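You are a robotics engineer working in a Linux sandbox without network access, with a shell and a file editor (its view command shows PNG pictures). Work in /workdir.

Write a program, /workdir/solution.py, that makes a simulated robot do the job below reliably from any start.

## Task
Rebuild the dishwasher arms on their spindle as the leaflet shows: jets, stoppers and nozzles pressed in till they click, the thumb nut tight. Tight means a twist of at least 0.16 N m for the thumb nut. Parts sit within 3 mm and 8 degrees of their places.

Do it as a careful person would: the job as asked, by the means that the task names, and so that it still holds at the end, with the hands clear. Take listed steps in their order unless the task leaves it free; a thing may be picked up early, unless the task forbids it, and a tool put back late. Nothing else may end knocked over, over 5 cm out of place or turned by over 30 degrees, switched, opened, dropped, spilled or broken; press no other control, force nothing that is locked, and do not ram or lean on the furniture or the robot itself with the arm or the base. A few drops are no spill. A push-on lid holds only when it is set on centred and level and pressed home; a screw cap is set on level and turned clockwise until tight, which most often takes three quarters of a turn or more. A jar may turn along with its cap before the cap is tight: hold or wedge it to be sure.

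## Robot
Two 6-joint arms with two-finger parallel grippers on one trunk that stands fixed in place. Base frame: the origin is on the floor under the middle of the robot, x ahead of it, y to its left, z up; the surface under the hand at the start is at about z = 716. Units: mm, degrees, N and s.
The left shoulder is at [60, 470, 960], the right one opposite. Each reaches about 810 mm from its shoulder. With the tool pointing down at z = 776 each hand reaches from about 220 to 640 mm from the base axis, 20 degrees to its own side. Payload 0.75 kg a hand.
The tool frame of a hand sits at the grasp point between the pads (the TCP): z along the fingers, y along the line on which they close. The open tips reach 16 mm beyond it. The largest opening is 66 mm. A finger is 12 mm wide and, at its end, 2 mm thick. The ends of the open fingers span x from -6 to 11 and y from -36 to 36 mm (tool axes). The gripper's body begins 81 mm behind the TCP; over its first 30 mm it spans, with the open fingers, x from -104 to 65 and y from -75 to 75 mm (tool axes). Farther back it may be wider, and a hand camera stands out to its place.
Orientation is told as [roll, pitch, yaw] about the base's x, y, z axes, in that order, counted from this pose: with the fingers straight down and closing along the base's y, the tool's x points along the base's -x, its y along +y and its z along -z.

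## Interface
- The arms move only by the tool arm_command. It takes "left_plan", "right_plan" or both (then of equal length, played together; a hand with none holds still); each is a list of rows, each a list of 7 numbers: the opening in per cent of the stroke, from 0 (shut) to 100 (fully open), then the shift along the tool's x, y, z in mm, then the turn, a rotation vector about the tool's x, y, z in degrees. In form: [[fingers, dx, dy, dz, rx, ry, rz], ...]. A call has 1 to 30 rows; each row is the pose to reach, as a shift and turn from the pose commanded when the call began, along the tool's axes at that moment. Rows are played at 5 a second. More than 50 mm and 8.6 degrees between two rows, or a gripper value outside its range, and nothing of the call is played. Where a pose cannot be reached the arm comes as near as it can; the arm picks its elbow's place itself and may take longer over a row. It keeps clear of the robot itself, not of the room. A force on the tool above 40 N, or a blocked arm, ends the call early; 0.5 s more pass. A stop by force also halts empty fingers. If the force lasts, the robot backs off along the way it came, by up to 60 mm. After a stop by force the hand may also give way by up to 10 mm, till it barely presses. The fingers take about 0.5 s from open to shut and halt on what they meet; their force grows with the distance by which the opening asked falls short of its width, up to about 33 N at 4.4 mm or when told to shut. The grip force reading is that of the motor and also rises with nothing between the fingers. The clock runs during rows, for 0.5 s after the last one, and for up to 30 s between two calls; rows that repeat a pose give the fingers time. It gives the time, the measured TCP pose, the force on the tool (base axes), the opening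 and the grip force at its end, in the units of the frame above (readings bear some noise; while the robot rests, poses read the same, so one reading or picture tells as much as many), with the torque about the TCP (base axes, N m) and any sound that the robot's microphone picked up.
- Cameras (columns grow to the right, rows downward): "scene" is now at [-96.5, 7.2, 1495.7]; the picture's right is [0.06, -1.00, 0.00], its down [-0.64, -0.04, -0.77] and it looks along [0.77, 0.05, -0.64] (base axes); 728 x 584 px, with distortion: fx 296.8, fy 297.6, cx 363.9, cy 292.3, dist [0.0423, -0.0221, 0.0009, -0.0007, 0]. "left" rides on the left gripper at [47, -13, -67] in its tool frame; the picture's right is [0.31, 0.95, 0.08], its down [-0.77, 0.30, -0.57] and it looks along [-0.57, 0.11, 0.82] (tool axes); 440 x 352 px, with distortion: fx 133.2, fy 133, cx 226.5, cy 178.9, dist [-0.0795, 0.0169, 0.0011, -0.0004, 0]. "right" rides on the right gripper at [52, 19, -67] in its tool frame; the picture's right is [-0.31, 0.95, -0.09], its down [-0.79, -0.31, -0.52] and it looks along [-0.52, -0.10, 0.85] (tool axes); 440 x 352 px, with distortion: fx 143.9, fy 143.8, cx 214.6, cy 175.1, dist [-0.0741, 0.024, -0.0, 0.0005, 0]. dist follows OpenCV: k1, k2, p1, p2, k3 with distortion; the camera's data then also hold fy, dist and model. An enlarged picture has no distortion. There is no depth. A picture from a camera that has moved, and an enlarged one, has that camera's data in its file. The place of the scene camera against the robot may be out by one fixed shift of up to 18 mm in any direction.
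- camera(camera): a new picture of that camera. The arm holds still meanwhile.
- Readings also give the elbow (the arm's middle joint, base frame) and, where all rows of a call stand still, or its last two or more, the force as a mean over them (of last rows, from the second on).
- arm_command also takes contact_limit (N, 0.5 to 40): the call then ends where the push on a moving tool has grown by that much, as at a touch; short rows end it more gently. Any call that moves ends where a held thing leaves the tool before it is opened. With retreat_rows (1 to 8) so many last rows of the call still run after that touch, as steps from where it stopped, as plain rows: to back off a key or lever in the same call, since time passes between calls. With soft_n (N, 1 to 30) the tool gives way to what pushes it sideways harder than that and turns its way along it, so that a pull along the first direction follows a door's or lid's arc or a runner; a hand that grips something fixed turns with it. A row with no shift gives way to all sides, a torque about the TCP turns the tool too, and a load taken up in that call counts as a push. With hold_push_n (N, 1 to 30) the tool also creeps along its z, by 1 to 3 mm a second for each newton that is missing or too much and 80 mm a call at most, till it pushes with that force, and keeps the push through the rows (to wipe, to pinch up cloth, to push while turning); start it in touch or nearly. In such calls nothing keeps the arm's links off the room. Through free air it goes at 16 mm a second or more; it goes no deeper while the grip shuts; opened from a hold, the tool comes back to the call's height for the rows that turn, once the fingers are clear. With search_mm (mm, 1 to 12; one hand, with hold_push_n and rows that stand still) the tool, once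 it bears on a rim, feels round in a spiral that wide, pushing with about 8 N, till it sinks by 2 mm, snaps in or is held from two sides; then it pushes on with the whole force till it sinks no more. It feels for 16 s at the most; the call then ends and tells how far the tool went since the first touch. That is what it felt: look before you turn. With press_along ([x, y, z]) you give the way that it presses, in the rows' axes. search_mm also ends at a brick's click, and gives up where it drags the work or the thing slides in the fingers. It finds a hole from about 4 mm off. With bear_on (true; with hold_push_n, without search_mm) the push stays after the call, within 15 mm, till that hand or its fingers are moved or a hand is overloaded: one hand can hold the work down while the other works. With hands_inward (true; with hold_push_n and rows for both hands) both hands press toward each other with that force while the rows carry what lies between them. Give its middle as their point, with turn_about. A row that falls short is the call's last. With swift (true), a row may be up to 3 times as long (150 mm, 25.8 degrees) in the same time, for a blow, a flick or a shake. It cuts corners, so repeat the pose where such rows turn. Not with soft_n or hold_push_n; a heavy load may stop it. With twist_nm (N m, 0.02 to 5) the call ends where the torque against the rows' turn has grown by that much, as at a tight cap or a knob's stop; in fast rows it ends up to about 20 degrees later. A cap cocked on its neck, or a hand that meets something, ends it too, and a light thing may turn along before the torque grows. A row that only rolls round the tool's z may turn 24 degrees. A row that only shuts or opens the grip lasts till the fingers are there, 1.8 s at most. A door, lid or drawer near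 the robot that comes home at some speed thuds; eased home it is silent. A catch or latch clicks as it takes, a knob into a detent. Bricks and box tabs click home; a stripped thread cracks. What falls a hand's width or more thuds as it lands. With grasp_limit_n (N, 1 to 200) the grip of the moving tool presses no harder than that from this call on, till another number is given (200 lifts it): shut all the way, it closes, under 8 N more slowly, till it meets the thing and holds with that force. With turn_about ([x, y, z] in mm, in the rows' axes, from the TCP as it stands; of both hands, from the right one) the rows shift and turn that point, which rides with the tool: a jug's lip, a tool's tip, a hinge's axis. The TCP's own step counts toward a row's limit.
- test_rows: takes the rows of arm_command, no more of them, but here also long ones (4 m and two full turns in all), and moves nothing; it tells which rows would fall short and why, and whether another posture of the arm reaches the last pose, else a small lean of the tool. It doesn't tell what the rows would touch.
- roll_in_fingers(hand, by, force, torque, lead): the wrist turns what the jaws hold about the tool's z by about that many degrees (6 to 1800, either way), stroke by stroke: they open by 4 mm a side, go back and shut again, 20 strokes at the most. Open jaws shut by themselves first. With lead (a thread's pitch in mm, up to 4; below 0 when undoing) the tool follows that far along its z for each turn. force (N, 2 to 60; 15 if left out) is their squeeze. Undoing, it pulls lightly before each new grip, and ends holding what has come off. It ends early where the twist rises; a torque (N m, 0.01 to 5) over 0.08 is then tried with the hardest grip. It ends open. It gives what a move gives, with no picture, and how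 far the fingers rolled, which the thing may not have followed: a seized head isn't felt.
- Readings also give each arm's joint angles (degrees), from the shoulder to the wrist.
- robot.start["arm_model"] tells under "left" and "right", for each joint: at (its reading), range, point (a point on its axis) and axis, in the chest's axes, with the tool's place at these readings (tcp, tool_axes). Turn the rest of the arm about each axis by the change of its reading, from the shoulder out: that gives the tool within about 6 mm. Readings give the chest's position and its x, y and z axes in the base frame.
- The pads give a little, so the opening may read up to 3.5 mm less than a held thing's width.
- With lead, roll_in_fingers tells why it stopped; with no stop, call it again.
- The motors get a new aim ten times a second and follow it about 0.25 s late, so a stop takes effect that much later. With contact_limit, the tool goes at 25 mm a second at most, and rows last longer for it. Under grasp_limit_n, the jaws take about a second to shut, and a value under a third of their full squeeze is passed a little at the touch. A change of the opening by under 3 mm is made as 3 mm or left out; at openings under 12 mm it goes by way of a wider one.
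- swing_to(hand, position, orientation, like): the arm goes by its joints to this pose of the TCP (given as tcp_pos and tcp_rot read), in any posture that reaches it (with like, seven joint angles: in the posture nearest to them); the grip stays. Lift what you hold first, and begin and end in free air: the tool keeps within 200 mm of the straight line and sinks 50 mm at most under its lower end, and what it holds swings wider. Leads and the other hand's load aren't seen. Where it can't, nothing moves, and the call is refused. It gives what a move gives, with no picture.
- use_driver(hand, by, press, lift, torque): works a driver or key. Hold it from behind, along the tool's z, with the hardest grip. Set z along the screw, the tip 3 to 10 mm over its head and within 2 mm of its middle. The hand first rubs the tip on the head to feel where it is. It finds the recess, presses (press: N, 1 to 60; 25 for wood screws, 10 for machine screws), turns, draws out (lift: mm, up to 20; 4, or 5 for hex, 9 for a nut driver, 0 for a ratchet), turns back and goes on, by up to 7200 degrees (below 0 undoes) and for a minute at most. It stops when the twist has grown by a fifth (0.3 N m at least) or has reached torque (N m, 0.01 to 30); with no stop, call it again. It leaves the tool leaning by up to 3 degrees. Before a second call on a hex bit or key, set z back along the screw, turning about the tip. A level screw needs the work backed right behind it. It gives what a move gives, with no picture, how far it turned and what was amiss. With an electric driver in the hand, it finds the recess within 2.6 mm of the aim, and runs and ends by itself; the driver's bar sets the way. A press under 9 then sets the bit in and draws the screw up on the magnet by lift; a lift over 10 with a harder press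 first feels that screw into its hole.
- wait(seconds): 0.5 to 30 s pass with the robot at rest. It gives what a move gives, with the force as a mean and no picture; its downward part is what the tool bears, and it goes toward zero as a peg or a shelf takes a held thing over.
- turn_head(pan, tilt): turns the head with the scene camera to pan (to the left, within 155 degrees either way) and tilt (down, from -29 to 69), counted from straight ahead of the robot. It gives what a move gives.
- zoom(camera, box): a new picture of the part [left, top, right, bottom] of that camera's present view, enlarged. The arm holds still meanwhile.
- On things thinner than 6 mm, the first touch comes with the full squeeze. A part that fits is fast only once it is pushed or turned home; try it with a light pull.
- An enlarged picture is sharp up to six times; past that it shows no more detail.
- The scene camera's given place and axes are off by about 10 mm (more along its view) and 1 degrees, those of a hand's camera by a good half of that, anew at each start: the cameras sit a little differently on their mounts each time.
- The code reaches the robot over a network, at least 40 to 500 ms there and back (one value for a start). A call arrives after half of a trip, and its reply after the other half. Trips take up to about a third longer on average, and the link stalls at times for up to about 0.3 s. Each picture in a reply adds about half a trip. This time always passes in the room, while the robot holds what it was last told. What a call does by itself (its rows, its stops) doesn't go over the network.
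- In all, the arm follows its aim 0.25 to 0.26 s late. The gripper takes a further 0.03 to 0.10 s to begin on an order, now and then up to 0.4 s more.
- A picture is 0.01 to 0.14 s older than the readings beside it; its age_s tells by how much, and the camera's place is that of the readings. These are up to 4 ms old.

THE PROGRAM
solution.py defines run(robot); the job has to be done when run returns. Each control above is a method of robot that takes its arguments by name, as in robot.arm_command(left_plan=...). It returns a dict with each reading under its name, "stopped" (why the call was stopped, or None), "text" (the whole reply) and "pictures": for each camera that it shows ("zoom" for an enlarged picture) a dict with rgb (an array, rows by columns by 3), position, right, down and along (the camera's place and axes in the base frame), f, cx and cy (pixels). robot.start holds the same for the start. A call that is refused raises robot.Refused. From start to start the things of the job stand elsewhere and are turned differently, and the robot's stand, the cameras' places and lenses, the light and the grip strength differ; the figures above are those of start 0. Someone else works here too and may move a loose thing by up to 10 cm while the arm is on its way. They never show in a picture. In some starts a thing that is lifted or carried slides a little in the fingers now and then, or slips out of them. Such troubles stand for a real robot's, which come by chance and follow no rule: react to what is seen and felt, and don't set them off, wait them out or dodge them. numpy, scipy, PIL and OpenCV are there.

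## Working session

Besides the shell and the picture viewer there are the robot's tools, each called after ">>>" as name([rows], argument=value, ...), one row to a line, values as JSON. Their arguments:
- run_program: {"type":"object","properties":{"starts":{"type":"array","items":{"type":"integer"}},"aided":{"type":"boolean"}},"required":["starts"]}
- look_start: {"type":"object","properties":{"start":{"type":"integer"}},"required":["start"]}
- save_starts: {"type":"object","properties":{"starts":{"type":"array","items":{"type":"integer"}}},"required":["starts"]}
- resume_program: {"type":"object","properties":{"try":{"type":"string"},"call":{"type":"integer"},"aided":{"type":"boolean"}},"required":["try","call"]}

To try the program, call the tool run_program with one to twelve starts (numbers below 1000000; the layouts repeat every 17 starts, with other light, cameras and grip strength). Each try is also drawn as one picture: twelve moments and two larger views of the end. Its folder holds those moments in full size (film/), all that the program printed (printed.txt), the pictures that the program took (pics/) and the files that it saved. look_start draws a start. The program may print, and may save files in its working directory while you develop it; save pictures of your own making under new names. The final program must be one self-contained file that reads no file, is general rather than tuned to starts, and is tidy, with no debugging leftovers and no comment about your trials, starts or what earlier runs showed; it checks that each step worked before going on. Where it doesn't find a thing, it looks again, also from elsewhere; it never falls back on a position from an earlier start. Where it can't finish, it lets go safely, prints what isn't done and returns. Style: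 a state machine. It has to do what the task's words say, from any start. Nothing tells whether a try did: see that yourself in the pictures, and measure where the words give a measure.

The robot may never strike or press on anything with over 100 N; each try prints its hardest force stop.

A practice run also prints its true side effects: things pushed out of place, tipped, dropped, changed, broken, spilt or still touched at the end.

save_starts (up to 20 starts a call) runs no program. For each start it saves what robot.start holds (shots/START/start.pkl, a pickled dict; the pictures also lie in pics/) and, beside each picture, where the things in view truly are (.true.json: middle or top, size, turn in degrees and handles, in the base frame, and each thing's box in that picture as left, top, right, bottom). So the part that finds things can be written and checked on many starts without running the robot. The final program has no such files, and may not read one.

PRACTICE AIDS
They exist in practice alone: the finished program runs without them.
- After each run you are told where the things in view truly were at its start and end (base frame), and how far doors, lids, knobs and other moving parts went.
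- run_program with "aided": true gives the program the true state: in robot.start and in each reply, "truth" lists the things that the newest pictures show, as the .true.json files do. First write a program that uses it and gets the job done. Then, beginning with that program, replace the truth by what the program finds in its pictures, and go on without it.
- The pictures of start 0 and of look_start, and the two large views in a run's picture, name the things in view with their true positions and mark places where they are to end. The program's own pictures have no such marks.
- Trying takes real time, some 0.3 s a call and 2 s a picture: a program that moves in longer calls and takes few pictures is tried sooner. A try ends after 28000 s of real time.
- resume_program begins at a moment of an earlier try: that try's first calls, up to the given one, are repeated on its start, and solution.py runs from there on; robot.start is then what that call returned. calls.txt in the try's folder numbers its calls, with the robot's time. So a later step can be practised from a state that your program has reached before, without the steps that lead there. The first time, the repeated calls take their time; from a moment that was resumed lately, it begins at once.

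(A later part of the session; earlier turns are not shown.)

```bash
cd /workdir; cat src/h_hand.py src/i_plan.py
```

```text
# ---------------------------------------------------------------- arms and hands

JOINT_AXES = np.array([UP, LEFT, LEFT, AHEAD, LEFT, AHEAD])
TOOL_AXES = turn(LEFT * np.pi / 2)
LINK_WEIGHTS = np.array([0, 8, 7, 0, 1, 7.5])                   # N
USUAL_POSTURE = np.array([0, -25, 50, 0, 65, 0]) * DEG
USUAL_TORQUES = np.array([0, 8, 3, 0, 0, 0])                    # N m
JOINT_DOUBTS = np.array([[2, 2.5, 2.5, 3.5, 3, 3],              # degrees
                         [0, .2, .3, .7, .7, 0],                # degrees per N m
                         [1.5, 1.5, 1.5, 1.5, 1.5, 1.5]])       # degrees per radian
HAND_PLAY = spread(.7, .7, .3, .3)
STROKE = 66
PINCH = np.array([2.5, 0, 11])                                  # where the fingers hold a thing
EYE = np.array([50, 0, -67])                                    # about where the hand's camera is
LEAST_BEND, EASY_BEND = 22 * DEG, 48 * DEG                      # of the elbow
FOLDING = np.array([[0, -.5, -.05, 0, .55, 0],                  # the turns that bend the elbow: the shoulder's part first,
                    [0, -.5, 1, 0, -.5, 0]])                    # then the whole
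SAG = np.array([2, 0, 3.5])                                     # how far inward and under its aim a sinking arm rests
GIVE = np.array([.2, .2, .16, .5, .5, 0]) * DEG / 1000          # of each joint, per N mm
MOST_TRIM = np.array([10, 10, 18, 2, 2, 2]) * MM_AND_DEGREES
PARKED = np.array([260, 0, 70])                                 # from the shoulder


class Chain:
    """An ideal arm. Its angles are waist, shoulder, elbow, forearm roll, wrist bend and spin; at zero it points ahead."""

    def __init__(self, model, chest):
        joints = np.array([model['point'][1], model['point'][3], model['point'][5], model['tcp']]) + chest
        self.shoulder = joints[0]
        self.upper, self.fore, self.hand = np.linalg.norm(np.diff(joints, axis=0), axis=1)

    def forward(self, angles):
        """The tool's pose, the places of the joints and of the tool, and the joints' axes."""
        places, axes, rotation = [self.shoulder], [], np.eye(3)
        for angle, axis, link in zip(angles, JOINT_AXES, (0, self.upper, self.fore, 0, 0, self.hand)):
            rotation = rotation @ turn(axis * angle)
            axes.append(rotation @ axis)
            places.append(places[-1] + rotation[:, 0] * link)
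        return frame(places[-1], rotation @ TOOL_AXES), np.array(places), np.array(axes)

    def pose(self, angles):
        return self.forward(angles)[0]

    def to_wrist(self, pose):
        return pose[:3, 3] - pose[:3, 2] * self.hand - self.shoulder

    def angles(self, pose, least_bend=0.0):
        wrist = self.to_wrist(pose)
        cosine = (wrist @ wrist - self.upper ** 2 - self.fore ** 2) / (2 * self.upper * self.fore)
        elbow = np.arccos(np.clip(cosine, -1, np.cos(least_bend)))
        shoulder = -np.arcsin(unit(wrist)[2]) - np.arctan2(self.fore * np.sin(elbow), self.upper + self.fore * np.cos(elbow))
        rest = (turn(UP * heading(wrist)) @ turn(LEFT * (shoulder + elbow))).T @ pose[:3, :3] @ TOOL_AXES.T
        down = np.copysign(1, -rest[2, 0])
        return np.array([heading(wrist), shoulder, elbow, np.arctan2(down * rest[1, 0], -down * rest[2, 0]),
                         down * np.arccos(np.clip(rest[0, 0], -1, 1)), np.arctan2(down * rest[0, 1], down * rest[0, 2])])

    def error_terms(self, angles):
        """What each joint's error grows with: nothing, the weight that it bears, and its angle."""
        _, places, axes = self.forward(angles)
        middles = (places[:-1] + places[1:]) / 2
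        torques = [-LINK_WEIGHTS[j:] @ np.cross(axes[j], middles[j:] - places[j])[:, 2] / 1000 for j in range(6)]
        return np.array([np.ones(6), torques - USUAL_TORQUES, angles - USUAL_POSTURE])


class Hand(Link):
    """A gripper. Its pose is the true one on the bench: that of the readings, put right by what its camera has seen."""

    def __init__(self, bench, name):
        belief, start = bench.belief, bench.robot.start
        super().__init__(belief, Link(belief, bench.base, frame(), spread(2, 2, .3, .1)), frame(), HAND_PLAY)
        self.bench, self.robot, self.name = bench, bench.robot, name
        self.chain = Chain(start['arm_model'][name], start['chest position'])
        self.side, self.home = np.sign(self.chain.shoulder[1]), self.chain.angles(frame(self.chain.shoulder + PARKED, FINGERS_DOWN))
        self.errors = belief.add(JOINT_DOUBTS.ravel())
        self.fingers = {side: Thing(belief, kind, self) for side, kind in FINGERS.items()}
        bench.hands.append(self)
        bench.fingers += self.fingers.values()
        self.angles, self.opening, self.heard = USUAL_POSTURE, STROKE, ''
        self.read(start)
        self.aim, self.goal, self.trim = self.reading, self.angles, np.zeros(6)
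        self.held = self.anchor = None
        self.lens = start['pictures'][name]
        self.camera = Link(belief, self, inverse(self.reading) @ camera_pose(self.lens), spread(4, 5, .6, .6))

    def read(self, reply):
        axes = Rotation.from_euler('xyz', reply[self.name + '_tcp_rot'], degrees=True).as_matrix() @ FINGERS_DOWN
        self.note_pose(frame(reply[self.name + '_tcp_pos'], axes))
        self.width, self.joints = reply[self.name + '_gripper_width'], reply[self.name + '_joint angles']
        self.force = np.array(reply[self.name + '_wrist_force'])
        self.twist = reply[self.name + '_ft_torque'] @ -axes[:, 2]
        self.heard += reply.get('heard') or ''
        for side, finger in self.fingers.items():
            finger.local, finger.found = frame(LEFT * side * self.width / 2), True
        return reply

    def note_pose(self, reading):
        angles = self.chain.angles(reading)
        keep = np.exp(-length(angles - self.angles) / (30 * DEG))
        self.belief.loosen(self.span, HAND_PLAY * np.sqrt(1 - keep ** 2), keep)
        self.reading, self.angles, self.terms = reading, angles, self.chain.error_terms(angles)

    def joint_errors(self, terms):
        return (self.belief.mean[self.errors].reshape(terms.shape) * terms).sum(0) * DEG

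    def offset(self):
        return nudged(self.chain.forward(self.angles + self.joint_errors(self.terms))[0], self.step())

    def motion(self):
        motion, base = super().motion(), self.parent.pose()
        _, places, axes = self.chain.forward(self.angles + self.joint_errors(self.terms))
        joints = twists(apply(base, places[:-1]), axes @ base[:3, :3].T)
        motion[:, self.errors] = np.hstack([joints * term for term in self.terms])
        return motion

    def angles_for(self, target):
        """The angles that would be read with the tool truly at the target."""
        angles = true = self.chain.angles(nudged(inverse(self.parent.pose()) @ target, -self.step()), LEAST_BEND)
        for _ in range(2):
            angles = true - self.joint_errors(self.chain.error_terms(angles))
        return angles

    def grips(self):
        return bool(self.held) and not self.opening and self.width > 3

    def load(self):
        return self.held.kind.weight if self.held else 0

    def drag(self, angles):
        """How far the joints of a rising arm trail their aims: the more, the more weight the shoulder bears."""
        torque = (self.chain.error_terms(angles)[1] + USUAL_TORQUES)[1] + .55 * self.load()
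        return np.array([0, .6 + .28 * torque, .65 + 1.5 * max(1 - angles[2] / EASY_BEND, 0), 0, -.4, 0]) * DEG

    def line(self, first, last):
        """Postures from one to another along a straight line, with the tool turning as the joints would turn it."""
        start, end = (self.chain.pose(angles)[:3, 3] for angles in (first, last))
        count = int(max(length(end - start) / 38, length(last - first) / (20 * DEG))) + 1
        return [self.chain.angles(frame(start + share * (end - start), self.chain.pose(first + share * (last - first))[:3, :3]))
                for share in np.arange(1, count + 1) / count]

    def play(self, poses, **options):
        for first in range(0, len(poses), 20):
            part = poses[first:first + 20]
            rows = [np.r_[100 * self.opening / STROKE, step[:3, 3], turn_vector(step[:3, :3]) / DEG].tolist()
                    for step in inverse(self.aim) @ part]
            reply = self.read(self.robot.arm_command(**{self.name + '_plan': rows}, **options))
            self.aim = part[-1]
            self.heed(reply)
        return reply

    def heed(self, reply):
        if reply['stopped']:
            for hand in self.bench.hands:
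                hand.read(reply)
                hand.aim, hand.goal = hand.reading, hand.angles
            raise (Halted if 'force' in reply['stopped'] else Trouble)(f'the {self.name} arm {reply["stopped"]}')

    def follow(self, postures, stride, **options):
        poses = []
        for first, last in zip([self.chain.angles(self.aim), *postures], postures):
            step = gap(self.chain.pose(last), self.chain.pose(first))
            count = int(max(length(step[:3]) / stride, length(step[3:]) / (7 * DEG))) + 1
            poses += map(self.chain.pose, np.linspace(first, last, count + 1)[1:])
        return self.play(poses, **options)

    def move(self, target, stride=10, lifting=0.0, push=0.0, **options):
        """Goes straight to a pose, allowing for this share of a rising arm's drag and for a downward push of so many N."""
        first, self.goal = self.goal, self.angles_for(target)
        _, places, axes = self.chain.forward(self.goal)
        load = GIVE * np.cross(axes, places[-1] - places[:-1])[:, 2] * push
        return self.follow(self.line(first, self.goal) - lifting * self.drag(self.goal) - load, stride, **options)

    def glide(self, target):
        """A short move that keeps to its height, whichever way the shoulder turns."""
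        self.move(target, lifting=1 if self.angles_for(target)[1] < self.angles[1] else .15)

    def cross(self, over_here, over_there, target):
        """Goes up, across and down. Near full reach, shoulder and elbow move in turn, lest their friction stop the arm."""
        def bent(angles, bend, part=1):
            return angles + max(bend - angles[2], 0) * FOLDING[part]

        def rising(*postures):
            return [angles - self.drag(angles) for angles in postures]

        down = self.angles_for(target)
        up = bent(self.angles_for(over_here), min(self.angles[2] - 2 * DEG, EASY_BEND))
        across = bent(self.angles_for(over_there), min(down[2] - 2 * DEG, EASY_BEND))
        if up[2] < EASY_BEND - DEG:
            self.follow(rising(self.angles, bent(up, EASY_BEND, 0)), 12)
            postures = [self.angles, self.angles, bent(up, EASY_BEND), bent(up, EASY_BEND)]
        else:
            postures = rising(*self.line(self.goal, up))
        postures += rising(*self.line(bent(up, EASY_BEND), bent(across, EASY_BEND)))
        if across[2] < EASY_BEND - DEG:
            self.follow(postures + rising(bent(across, EASY_BEND, 0)), 30)
            postures = [self.angles, self.angles, across]
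        self.goal = down
        self.follow(postures + self.line(across, down), 40)

    def flip(self, over_here, over_there, target):
        """Goes up, across and down, where the wrist is bent upward at one end of the way."""
        self.move(over_here, 25, lifting=1)
        across = self.angles_for(over_there)
        self.swing(across - self.drag(across))
        self.move(target, 25)

    def reset_trim(self):
        self.trim = np.r_[turn(UP * self.angles[0]) @ SAG + UP * self.load(), 0, 0, 0]

    def lower(self, target, point, gain, by_wrist=True, push=0.0, **options):
        """One stage of a descent. Gives how far a point of the tool is left off its mark, and allows for that from now on.

        Small sideways misses are best made up for by the wrist, which has the least friction.
        """
        self.move(nudged(target, self.trim), push=push, **options)
        miss = apply(self.pose(), point) - apply(target, point)
        shift = -np.dot(gain, miss)
        swivel = by_wrist * np.cross(target[:3, 2], shift * (1, 1, 0)) / self.chain.hand
        self.trim = np.clip(self.trim + np.r_[shift, swivel], -MOST_TRIM, MOST_TRIM)
        return miss

    def open_to(self, opening, **options):
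        self.opening = min(opening, STROKE)
        return self.play([self.aim] * 2, **options)

    def shut(self, hard=True):
        """Closes gently till the fingers meet something, then squeezes."""
        self.open_to(0, grasp_limit_n=6)
        if hard:
            self.open_to(0, grasp_limit_n=200)

    def swing(self, angles):
        """Goes to a posture by the joints; after that the aim is known exactly."""
        pose = self.chain.pose(angles)
        rotation = Rotation.from_matrix(pose[:3, :3] @ FINGERS_DOWN).as_euler('xyz', degrees=True)
        joints = self.joints + np.insert((angles - self.angles) / DEG * np.where(JOINT_AXES[:, 1], 1, -self.side), 2, 0)
        reply = self.read(self.robot.swing_to(hand=self.name, position=pose[:3, 3].tolist(), orientation=rotation.tolist(),
                                              like=joints.tolist()))
        self.aim, self.goal = pose, angles
        self.heed(reply)

    def view(self, field=.9):
        """An enlarged picture about the fingertips; field is the tangent of half its width."""
        size = np.array(self.lens['rgb'].shape[1::-1])
        seen = apply(inverse(self.camera.offset()), PINCH + UP * 15)
        half = size / 2 * min(2 * field * self.lens['f'] / size[0], .9)
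        middle = np.clip(seen[:2] / seen[2] * self.lens['f'] + (self.lens['cx'], self.lens['cy']), half + 1, size - half - 1)
        picture = self.robot.zoom(camera=self.name, box=np.r_[middle - half, middle + half].tolist())['pictures']['zoom']
        self.note_pose(camera_pose(picture) @ inverse(self.camera.local))
        return View(picture, self.camera, self.bench.things + self.bench.fingers)

    def look(self, field=.9):
        return self.view(field).absorb(list(self.fingers.values()) + self.bench.known())

    def shoulder(self):
        return apply(self.parent.pose(), self.chain.shoulder)

    def spare_reach(self, pose):
        return self.chain.upper + self.chain.fore - length(self.chain.to_wrist(inverse(self.parent.pose()) @ pose))

    def outward(self, point):
        return heading(point - self.shoulder())


def pinching(point, bearing, lean=0.0):
    """The tool's pose when it pinches at a point, with the fingers leaning toward a bearing and closing across it."""
    return frame(point, turn(UP * bearing) @ turn(-LEFT * lean) @ FINGERS_DOWN) @ frame(-PINCH)


# ---------------------------------------------------------------- choosing grips and places

SPARE_OPENING = 11
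BEARINGS = np.arange(-180, 180, 10) * DEG
NEAREST = 290       # nothing is set down nearer to the robot

Plan = namedtuple('Plan', 'cost hand hold goal', defaults=(np.inf, None, None, None))


def skin(sections, spacing, layers):
    """Points all over a shape that is given by its sections."""
    points = []
    for first, last in zip(sections, sections[1:]):
        for z, *spans in np.linspace(np.hstack(first), np.hstack(last), int((first[0] - last[0]) / layers) + 2):
            xs, ys = (np.linspace(low, high, int((high - low) / spacing) + 2) for low, high in (spans[:2], spans[2:]))
            points += itertools.product(xs, ys, [z])
    return np.array(points)


FINGER_SKIN = np.vstack([skin(BLADE, 10, 3), skin(KNUCKLE, 12, 12), skin(CARRIAGE, 12, 14)])
BODY_SKIN = np.vstack([skin(part, 11, 16) for part in (RAIL, HAND_CAMERA, BRACKET)])


def gripper_skin(opening):
    finger = FINGER_SKIN + LEFT * opening / 2
    return np.vstack([finger, finger * (1, -1, 1), BODY_SKIN])


def thing_skin(kind):
    return np.vstack([*np.linspace(kind.corners * (0, 1, 1), kind.corners, 12), kind.corners * (1, .3, 1)])


class Relief:
    """The height of all that stands on the bench, but for one thing."""
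    MARGINS = {2: np.inf, 6: 3, 14: .7}     # what it costs to come nearer than so many mm

    def __init__(self, bench, skip=None):
        deck = apply(bench.base.pose(), DECK)
        self.heights = np.maximum(bench.clutter, patch(deck) * deck[:, 2].max())
        for thing in bench.known():
            for solid in thing.kind.bodies * (not thing.rides_on(skip)):
                corners = apply(thing.pose(), solid.corners)
                self.heights = np.maximum(self.heights, patch(corners) * corners[:, 2].max())
        for hand in bench.hands:
            if hand.anchor:
                points, tops = apply(hand.pose(), gripper_skin(hand.width)), np.zeros(CHART.shape[:2])
                np.maximum.at(tops, cells(points), points[:, 2])
                self.heights = np.maximum(self.heights, widened(tops, 8))
        self.wider = {margin: widened(self.heights, margin) for margin in self.MARGINS}

    def sunk(self, points, margin):
        """How far each point lies under the highest thing within the margin."""
        return self.wider[margin][cells(points)] - points[:, 2]

    def crowding(self, pose, points):
        placed, headroom = apply(pose, points), np.clip(-points[:, 2] / 50, 0, 1)
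        return next((cost for margin, cost in self.MARGINS.items() if (self.sunk(placed, margin) + margin * headroom > 0).any()), 0)

    def free_spot(self, hands):
        """A clear place for a small thing, in easy reach of the hands."""
        spots = CHART[(CHART[..., 0] >= NEAREST) & (widened(self.heights, 50) == 0)]
        return frame(spots[np.max([np.linalg.norm(spots - hand.shoulder(), axis=1) for hand in hands], 0).argmin()])


def pinch_height(floor, lean):
    """How high leaning fingers pinch when their tips are just clear of a floor."""
    return floor + 1.3 + 5 * (abs(np.sin(lean)) + np.cos(lean))


def grips(kind, pose):
    """Tool poses that pinch a thing across its axis, in lists of those that hold it in the same way, each with its weakness."""
    ends = apply(pose, np.outer(kind.grip, UP))
    middle, floor = ends.mean(0), ends[:, 2].min() - kind.width / 2 * length(pose[:2, 2])
    for lean in sorted(np.arange(-50, 51, 5) * DEG, key=abs):
        point = np.r_[middle[:2], max(pinch_height(floor, lean), middle[2] - 2)]
        if kind in ARMS:
            fingers, bar = gripper_skin(kind.width - 2), kind.solids[0]
            for bearing, rise in itertools.product(np.arange(-180, 180, 6) * DEG, (0, 3, 6, 10)):
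                grip = pinching(point + UP * rise, yaw_of(pose) + bearing, lean)
                depth, overview = ends[1, 2] - point[2] - rise, apply(grip, EYE)[2] - ends[1, 2]
                if depth > 1.5 and overview > 28 and not (np.abs(apply(inverse(pose) @ grip, fingers)) < bar.high + 1.5).all(1).any():
                    yield rise ** 2 / 8 + (max(70 - overview, 0) / 15) ** 2, [grip]
        elif abs(pose[2, 2]) > .9:
            yield 0, [pinching(point, bearing, lean) for bearing in BEARINGS]
        else:
            for side in (1, -1):
                yield 0, [pinching(point, heading(side * pose[:3, 2]), lean)]


def axial_grip(kind, pose, bearing):
    """The tool's pose when it holds an upright thing on its own axis, to turn it."""
    return pinching(pose[:3, 3] + UP * pinch_height(kind.grip[0], 0), bearing) @ frame(AHEAD * PINCH)


def axial_grips(kind, pose):
    return [(0, [axial_grip(kind, pose, bearing) for bearing in BEARINGS])] * int(pose[2, 2] > .9)


def strain(hand, pose, points, relief, weight=0.0, bends=(15, 118)):
    """How awkward it is for a hand to work at a pose; infinite where it can't."""
    raised = shifted(inverse(hand.parent.pose()) @ pose, UP * 45)
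    spare = hand.spare_reach(shifted(pose, UP * 45))
    _, _, elbow, roll, bend, spin = (hand.chain.angles(raised) - hand.joint_errors(hand.terms)) / DEG
    if spare < 21 or elbow > 150 or abs(roll) > 80 or not bends[0] < bend < bends[1] or abs(spin) > 160:
        return np.inf
    stretch = (max(70 - spare, 0) / 20) ** 2 * (1 + weight)
    return relief.crowding(pose, points) + (lean_of(pose) / (20 * DEG)) ** 2 + (spin / 60) ** 2 + (roll / 40) ** 2 + stretch


def best_plan(hands, kind, start, choices, goals, relief):
    """The least awkward way for one of the hands to carry a thing to one of the goal poses in one of the grips."""
    best, points = Plan(), gripper_skin(kind.width + SPARE_OPENING)
    for (weakness, alike), hand in itertools.product(choices, hands):
        if (lean_of(alike[0]) / (20 * DEG)) ** 2 < best.cost:
            costs = [weakness + strain(hand, grip, points, relief, kind.weight) for grip in alike]
            cost, hold = min(costs), inverse(start) @ alike[np.argmin(costs)]
            for goal in goals * int(cost < best.cost):
                total = cost + strain(hand, goal @ hold, points, relief, kind.weight)
                if total < best.cost:
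                    best = Plan(total, hand, hold, goal)
    return best


def spun(kind, pose):
    """The poses that look the same as this one."""
    return [frame(pose[:3, 3], turn(UP * angle) @ pose[:3, :3]) for angle in ((0, np.pi) if kind in ARMS else BEARINGS)]


def way_cost(way, relief):
    """How long and how narrow a way over the bench top is for a rack."""
    points, cost = thing_skin(RACK) + UP, 0
    for first, last in zip(way, way[1:]):
        step = gap(last, first)
        narrow = [min(relief.crowding(nudged(first, step * share), points), 50) for share in np.linspace(.1, 1, 10)]
        cost += (length(step[:3]) / 150 + length(step[3:]) / 2) * (1 + np.mean(narrow))
    return cost


def best_way(start, goal, relief):
    """A rack's way from one pose to another: straight, or by the near edge of the bench."""
    ways, step = [[start, goal]], gap(goal, start)
    for share, turned in itertools.product((0, .2, .5, .8, 1), (0, .5, 1)):
        between = nudged(start, step * np.repeat((share, turned), 3))
        ways.append([start, shifted(between, AHEAD * (NEAREST - between[0, 3])), goal])
    return min(ways, key=lambda way: way_cost(way, relief))


def steadying(helper, rack, pose, relief):
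    """The cost of the best grip that keeps a rack down, the stopper that it is on, and the tool's pose on that.

    The helper comes in flat, with its wrist bent upward, to leave room for the other gripper.
    """
    points, options = gripper_skin(STOPPER.width + SPARE_OPENING), [(np.inf, None, None)]
    anchors = [thing for thing in helper.bench.all_of(STOPPER) if thing.parent is rack]
    for anchor, skew, lean in itertools.product(anchors, (-15, 0, 15), (54, 60)):
        place = pose @ anchor.offset()
        grip = pinching(apply(place, UP * 19.5), heading(-anchor.local[0, 3] * pose[:3, 0]) + skew * DEG, lean * DEG)
        cost = strain(helper, grip, points, relief, bends=(-90, -22)) + abs(skew) / 15 + (60 - lean) / 2
        options.append((cost, anchor, inverse(place) @ grip))
    return min(options, key=lambda option: option[0])


def station_cost(hand, helper, rack, pose, plugs, relief):
    """How awkward it is for one hand to draw the plugs from a rack at this pose while the other steadies it."""
    cost, points = relief.crowding(pose, thing_skin(RACK) + UP), gripper_skin(JET.width + SPARE_OPENING)
    for plug in plugs:
        cost += strain(hand, axial_grip(plug.kind, pose @ plug.local, hand.side * 40 * DEG), points, relief)
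    return cost if cost == np.inf else cost + steadying(helper, rack, pose, relief)[0]


def stations(hand, helper, rack, plugs, relief):
    """Poses of a rack at which its plugs can be drawn, the best first."""
    poses = [flat(x, y, 0, (end + helper.side * skew) * DEG) for x in range(280, 381, 20) for y in range(-140, 141, 20)
             for end in (-90, 90) for skew in (0, 15, 30, 45)]
    costs = [station_cost(hand, helper, rack, pose, plugs, relief) for pose in poses]
    log('RES stations', np.sort(costs)[:3], np.isfinite(costs).sum())
    return [poses[index] for index in np.argsort(costs) if costs[index] < np.inf]
```

```bash
cd /workdir; cat src/j_moves.py; cat dev/debug.py
```

```text
# ---------------------------------------------------------------- handling things

HEADROOM = 20
HOVER, *STAGES = 58, 42, 28, 17, 9, 3
PULL, MOST_PULLS = 17, 60    # N; of five seconds each
HALF_STROKE = 140 * DEG      # of the wrist
PITCH = 1.5
TIGHT, FIRM = .2, .26        # N m: the least twist that leaves no doubt, and the one aimed for
LEVEL = np.diag([1, 1, 0])


def travel(hand, target, tries=4):
    """Goes to a pose, over all that stands in the way."""
    relief, points, start = Relief(hand.bench, hand.held), gripper_skin(hand.width), hand.pose()
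    if hand.held:
        points = np.vstack([points, apply(hand.held.offset(), thing_skin(hand.held.kind))])
    path = [nudged(start, gap(target, start) * share) for share in np.linspace(0, 1, 30)]
    height = HEADROOM + max(pose[2, 3] + relief.sunk(apply(pose, points), 14).max() for pose in path)
    over_here, over_there = (shifted(pose, UP * max(height - pose[2, 3], 5)) for pose in (start, target))
    try:
        if min(hand.angles[4], hand.angles_for(target)[4]) < 0:
            hand.flip(shifted(over_here, UP * 40), shifted(over_there, UP * 40), target)
        else:
            hand.cross(over_here, over_there, target)
    except Halted:
        if not tries:
            raise
        travel(hand, target, tries - 1)


def park(hand):
    if not hand.anchor and length(hand.angles - hand.home) > 15 * DEG:
        travel(hand, hand.parent.pose() @ hand.chain.pose(hand.home))


def rise(hand, height):
    hand.move(shifted(hand.pose(), UP * height), min(height / 2, 15), lifting=1)


def sight(hand, *things):
    """Looks with the hand's camera. Gives those of the things that show neither where they are believed to be nor close by."""
    view, belief, lost = hand.view(), hand.belief, set()
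    scores = view.absorb(list(hand.fingers.values()) + hand.bench.known())
    for thing in things:
        if scores.get(thing, 1) < MATCH:
            before = belief.cov.copy()
            thing.unsettle(10)
            if view.absorb(hand.bench.riders(thing)).get(thing, 0) < MATCH:
                belief.cov = before
                lost.add(thing)
                log('RES lost', thing.kind.name, round(scores[thing], 2))
    return lost


def insist(lost):
    for thing in lost:
        raise Lost(f'the {thing.kind.name} is not where it should be')


def above(hand, pose, height, aside=0.0):
    """A pose from which the hand can sink to this one without any joint turning back against its friction."""
    wrist = hand.chain.to_wrist(inverse(hand.parent.pose()) @ pose)
    arc = -(wrist[2] + height / 2) / length(wrist[:2]) * height
    outward = np.clip(aside, arc, arc + height / 2 * np.tan(hand.angles_for(pose)[2] / 2))
    return shifted(pose, turn(UP * heading(wrist)) @ (outward, .8 * aside * hand.side, height))


def slanting(hand, pose, height):
    return above(hand, pose, height, .1 * height ** 1.26)


def approach(hand, target, point, *watched):
    """Brings a point of the tool to just over its place at the pose that target() gives, and watches things on the way."""
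    travel(hand, slanting(hand, target(), HOVER))
    hand.reset_trim()
    lost = set(watched)
    for height in STAGES:
        first = height == STAGES[0]
        hand.lower(slanting(hand, target(), height), point, .8 if first else np.diag([.5, .5, .35]), not first)
        for thing in watched:
            thing.unsettle(2 if first else .1)
        lost &= sight(hand, *watched)
        if not first:
            insist(lost)
        log('   stage', height, (apply(hand.pose(), point) - apply(slanting(hand, target(), height), point)).round(1))


def centre(hand, goal, rim):
    """Sinks the held thing past a rim, so high over its goal, in small steps: each only when it is well over its place."""
    thing = hand.held
    height = (thing.pose() - goal())[2, 3]
    for _ in range(30):
        hand.lower(shifted(goal(), UP * height) @ inverse(thing.offset()), thing.offset()[:3, 3], .6 * LEVEL)
        sight(hand)
        off = (thing.pose() - goal())[:3, 3] - UP * rim
        log('   centre', round(height - rim, 1), off.round(1))
        if off[2] < -1 or height < rim - 6:
            return
        if length(off[:2]) < .3 + .2 * abs(height - rim):
            height -= max(off[2] / 3, 1.3)


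def sink(hand, goal, push):
    """Lowers the held thing toward a pose till it comes to rest and is pushed so hard. Gives the height that is left."""
    target, point, free = goal @ inverse(hand.held.offset()), hand.held.offset()[:3, 3], 3
    top = height = left = (hand.held.pose() - goal)[2, 3]
    while left > -3 and left - height < 30:
        stride = np.clip(min(top - left, left) / 2, 3, 10)
        height -= stride
        before, left = left, height + hand.lower(shifted(target, UP * height), point, .3 * LEVEL)[2]
        log('   sink', round(height), (apply(hand.pose(), point) - apply(target, point)).round(1), round(hand.force[2] - free, 1))
        if before - left > .7 * stride:
            free = max(hand.force[2], 1)
        elif hand.force[2] - free > push and left - height > push:
            break
    return left


def surround(hand, thing, hold, opening, top):
    """Goes down with open fingers till the tool has the pose hold on a thing; top is the height at which they get to it."""
    hand.opening = opening
    entry = top - apply(thing.pose() @ hold, PINCH)[2]
    approach(hand, lambda: above(hand, thing.pose() @ hold, entry), PINCH, thing)
    for height in np.linspace(entry + STAGES[-1], 0, int(entry / 6) + 2)[1:]:
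        miss = hand.lower(above(hand, thing.pose() @ hold, height), PINCH, .5)
        log('   final', miss.round(1))
    if length(miss) > 5:
        raise Trouble(f'the fingers did not get round the {thing.kind.name}')


def grasp(hand, thing, hold):
    surround(hand, thing, hold, thing.kind.width + SPARE_OPENING, apply(thing.pose(), thing.kind.corners)[:, 2].max())
    hand.shut()
    if abs(hand.width - thing.kind.width) > 6:
        raise Trouble(f'the fingers missed the {thing.kind.name}')


def pick(hand, thing, hold):
    grasp(hand, thing, hold)
    thing.unsettle(1.5)
    sight(hand, thing)
    thing.hang_on(hand)
    thing.unsettle()
    hand.held = thing
    log('   held', thing.offset()[:3, 3], thing.offset()[:3, 2])


def clearance(plug, rack, seat):
    """How far a plug is out of its seat in a rack."""
    return apply(inverse(rack.pose() @ seat), plug.pose()[:3, 3])[2]


def comes_free(hand, rack, seat):
    """Lifts the held plug from its seat. Tells whether the rack has stayed on the bench."""
    rise(hand, STEM + 6)
    places = [(rack, None, flat(*rack.pose()[:2, 3], 0, yaw_of(rack.pose())), spread(4, 0, 0, 3)),
              (rack, None, hand.held.pose() @ inverse(seat), spread(3, 3, 3, 3))]
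    if not hand.bench.choose(places, [hand.view(1.2)], MATCH):
        raise Trouble('the rack is not where it was')
    log('   clearance', apply(inverse(rack.pose() @ seat), hand.held.pose()[:3, 3]), rack.pose()[2])
    return clearance(hand.held, rack, seat) > STEM - 2


def creeps_free(hand, rack, seat):
    """Pulls steadily at the held plug, no harder than the steadied rack stays down for. Tells whether it came out."""
    plug, start, pull = hand.held, hand.pose(), PULL / 2
    for _ in range(MOST_PULLS):
        if (rack.pose() @ seat)[2, 3] < seat[2, 3] + 2:
            hand.move(shifted(start, UP * clearance(plug, rack, seat)), lifting=1, push=-pull)
            pull = min(pull + 3, PULL)
        hand.read(hand.robot.wait(seconds=5))
        plug.unsettle()
        rack.loosen(spread(1.5, 1, 1, 2))
        sight(hand, plug, rack)
        log('   pull', round(clearance(plug, rack, seat), 1), round((rack.pose() @ seat)[2, 3] - seat[2, 3], 1), round(hand.pose()[2, 3] - start[2, 3], 1), hand.force.round(), _state(hand))
        if clearance(plug, rack, seat) > STEM + 1:
            log('RES drawn after', _)
            return True
    return False


def bring(hand, goal, entry, *watched):
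    """Carries the held thing to just over the place where it first meets its seat, so high over the goal."""
    thing = hand.held
    approach(hand, lambda: shifted(goal(), UP * entry) @ inverse(thing.offset()), thing.offset()[:3, 3], thing, *watched)
    log('   held', thing.offset()[:3, 3], thing.offset()[:3, 2])


def slide(hand, way, hold, height):
    """Takes a rack along a way, so high over the bench top; hold is the tool's pose on the rack."""
    for first, last in zip(way, way[1:]):
        step = gap(last, first)
        for share in np.linspace(0, 1, int(length(step[:3]) / 35 + length(step[3:]) / (25 * DEG)) + 2)[1:]:
            hand.glide(shifted(nudged(first, step * share), UP * height) @ hold)
            log('   slide', (gap(hand.pose() @ inverse(hold), nudged(first, step * share)) / MM_AND_DEGREES).round(1))


def wound_back(hand, pose):
    """A pose of the tool, turned about its axis so that the wrist has a whole clockwise stroke before it."""
    return pose @ flat(0, 0, 0, -HALF_STROKE - hand.angles_for(pose)[5])


def twirl(hand, twists, push=0.0):
    """Turns the held nut for a stroke, or till it is firm. Gives the twist beyond the usual one, which is the wrist's friction."""
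    nut = hand.held
    hold, pose = inverse(nut.offset()), flat(*nut.pose()[:3, 3], yaw_of(nut.pose()))
    most, stiff = 0, 0
    while hand.angles[5] < HALF_STROKE - 10 * DEG and most < FIRM and stiff < 7:
        step = 5 if stiff else 20
        pose = pose @ flat(0, 0, -PITCH * step / 360, -step * DEG)
        hand.lower(pose @ hold, PINCH, 0, push=push)
        twists.append(hand.twist)
        excess = twists[-2:] - np.median(twists)
        most, stiff = max(most, excess.mean()), stiff + 1 if excess.max() > .1 else 0
    log('RES twirl', round(most, 2), round(np.median(twists), 2), np.round(twists[-5:], 2), round(hand.angles[5] / DEG), hand.heard)
    return most


def let_go(hand, opening):
    """Takes the load off the arm, then opens the fingers."""
    hand.move(hand.pose(), lifting=.35)
    hand.open_to(opening)
    hand.held = hand.anchor = None


def release(hand, parent, local, deviations):
    """Leaves the held thing on a parent. Gives it as lost if it doesn't show there."""
    thing = hand.held
    let_go(hand, thing.kind.width + SPARE_OPENING)
    thing.put(parent, local, deviations)
    rise(hand, 30)
    return sight(hand, thing)



# ================= development only
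import pickle as _pk, traceback as _tb, time as _time, io as _io, base64 as _b64, zlib as _zl
np.set_printoptions(suppress=True,linewidth=200,precision=2)
_T0=_time.time();_LOG=[];_REC=[];_SNAP={};_SPY=[None]
def log(*a):
    _LOG.append('[%d] '%len(_REC)+' '.join(str(x) for x in a))
def _state(hand):
    r=_REC[-1][2];p=apply(hand.reading,UP*20)
    T=sorted([t for t in r.get('truth',[]) if t['size'][2]==22 and length((t['centre']-p)[:2])<125],key=lambda t:length((t['centre']-p)[:2]))
    if len(T)<2:return ''
    S=np.array([t['centre']+[t['tilt'],t['yaw']] for t in T],float)
    return np.r_[S[:,2]-S[:,2].min(),S[0,3],S[0,4],heading(S[1:,:2].mean(0)-S[0,:2])/DEG].astype(int)
def _strip(r):
    r=dict(r);r['pictures']={k:{a:b for a,b in v.items() if a!='rgb'} for k,v in (r.get('pictures') or {}).items()};return r
class _Spy:
    def __init__(s,robot): s._r=robot;s.start=robot.start;s.Refused=robot.Refused;_SPY[0]=s
    def __getattr__(s,n):
        def f(**kw):
            try:r=getattr(s._r,n)(**kw)
            except s.Refused as e:
                _REC.append((n,kw,str(e)));log('REFUSED',n,e);raise
            _REC.append((n,kw,_strip(r)))
            if n not in('zoom','camera','test_rows'):
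                h=kw.get('hand') or ('left' if 'left_plan' in kw else 'right');rows=kw.get(h+'_plan')
                extra={k:v for k,v in r.items() if not any(w in k for w in('truth','allow','mean','tcp_','wrist_f','ft_t','gripper_','joint ang','elbow','chest','head pan','text','pictures','stopped','time_s','stops so'))}
                log(n[:4],h[0],len(rows) if rows else '',np.round(rows[-1][:4]).astype(int) if rows else '',{k:np.round(np.array(v,float),2).tolist() for k,v in kw.items() if 'plan' not in k and k not in('hand','like')} or '','->',r.get(h+'_tcp_pos'),'F',np.round(r.get(h+'_wrist_force')).astype(int),'w',r.get(h+'_gripper_width'),r.get('stopped') or '',extra or '')
            return r
        return f
_absorb=View.absorb
def _abs(self,things,*a,**k):
    before=self.camera.pose();sc=_absorb(self,things,*a,**k)
    if sc:log('   see',' '.join('%s:%d'%(t.kind.name.split()[0][:4],100*v) for t,v in sc.items()),'cam',(gap(self.camera.pose(),before)/MM_AND_DEGREES).round(1))
    if '_HOOK' in globals():_HOOK(self,sc)
    return sc
View.absorb=_abs
def _dump(job):
    names={id(v):k for k,v in globals().items() if isinstance(v,Kind) or (isinstance(v,type) and k in('Job','Bench','Hand','Link','Thing','Belief','Chain','Seat','Plan','State','Worker','Lost'))}
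    names.update({id(v):'FINGERS[%d]'%k for k,v in FINGERS.items()});names[id(_SPY[0])]='_SPY[0]'
    class P(_pk.Pickler):
        def persistent_id(s,o):
            if isinstance(o,np.ndarray) and o.dtype==np.uint8 and o.ndim==3:return 'np.zeros(%r,np.uint8)'%(o.shape,)
            return names.get(id(o))
    f=_io.BytesIO();P(f).dump(job);return _zl.compress(f.getvalue())
def _load(data):
    class U(_pk.Unpickler):
        def persistent_load(s,k):return eval(k,globals())
    return U(_io.BytesIO(_zl.decompress(data))).load()
def _wrap(name):
    g=getattr(Job,name)
    def f(self):
        log('STATE',name,next((r['time_s'] for _,_,r in _REC[::-1] if not isinstance(r,str) and 'time_s' in r),0),'real',int(_time.time()-_T0))
        if '_HOOK' not in globals():_SNAP[len(_REC)]=_SNAP.get(len(_REC)) or _dump(self)
        return g(self)
    setattr(Job,name,f)
for _s in State:
    if hasattr(Job,_s.name.lower()):_wrap(_s.name.lower())
def _trouble(self,*a):
    Exception.__init__(self,*a);log('TROUBLE',*a)
Trouble.__init__=_trouble
_run=run
def run(robot):
    try:
        spy=_Spy(robot)
        if '_RESUME' in globals():
            r=robot.start;ks=[np.array(k) for k in(r.get('right_tcp_pos'),(r.get('pictures') or {}).get('zoom',{}).get('position')) if k is not None]
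            job=_load(_b64.b64decode(_RESUME[min(_RESUME,key=lambda k:min(length(q-k) for q in ks))]));globals().get('_experiment',Job.run)(job)
        else:_run(spy)
    except Exception:
        log(_tb.format_exc());print(_tb.format_exc()[-260:])
    if '_HOOK' not in globals():
        open('log.txt','w').write('\n'.join(_LOG)+'\n');_pk.dump((robot.start,_REC),open('rec.pkl','wb'));_pk.dump(_SNAP,open('snap.pkl','wb'))
```

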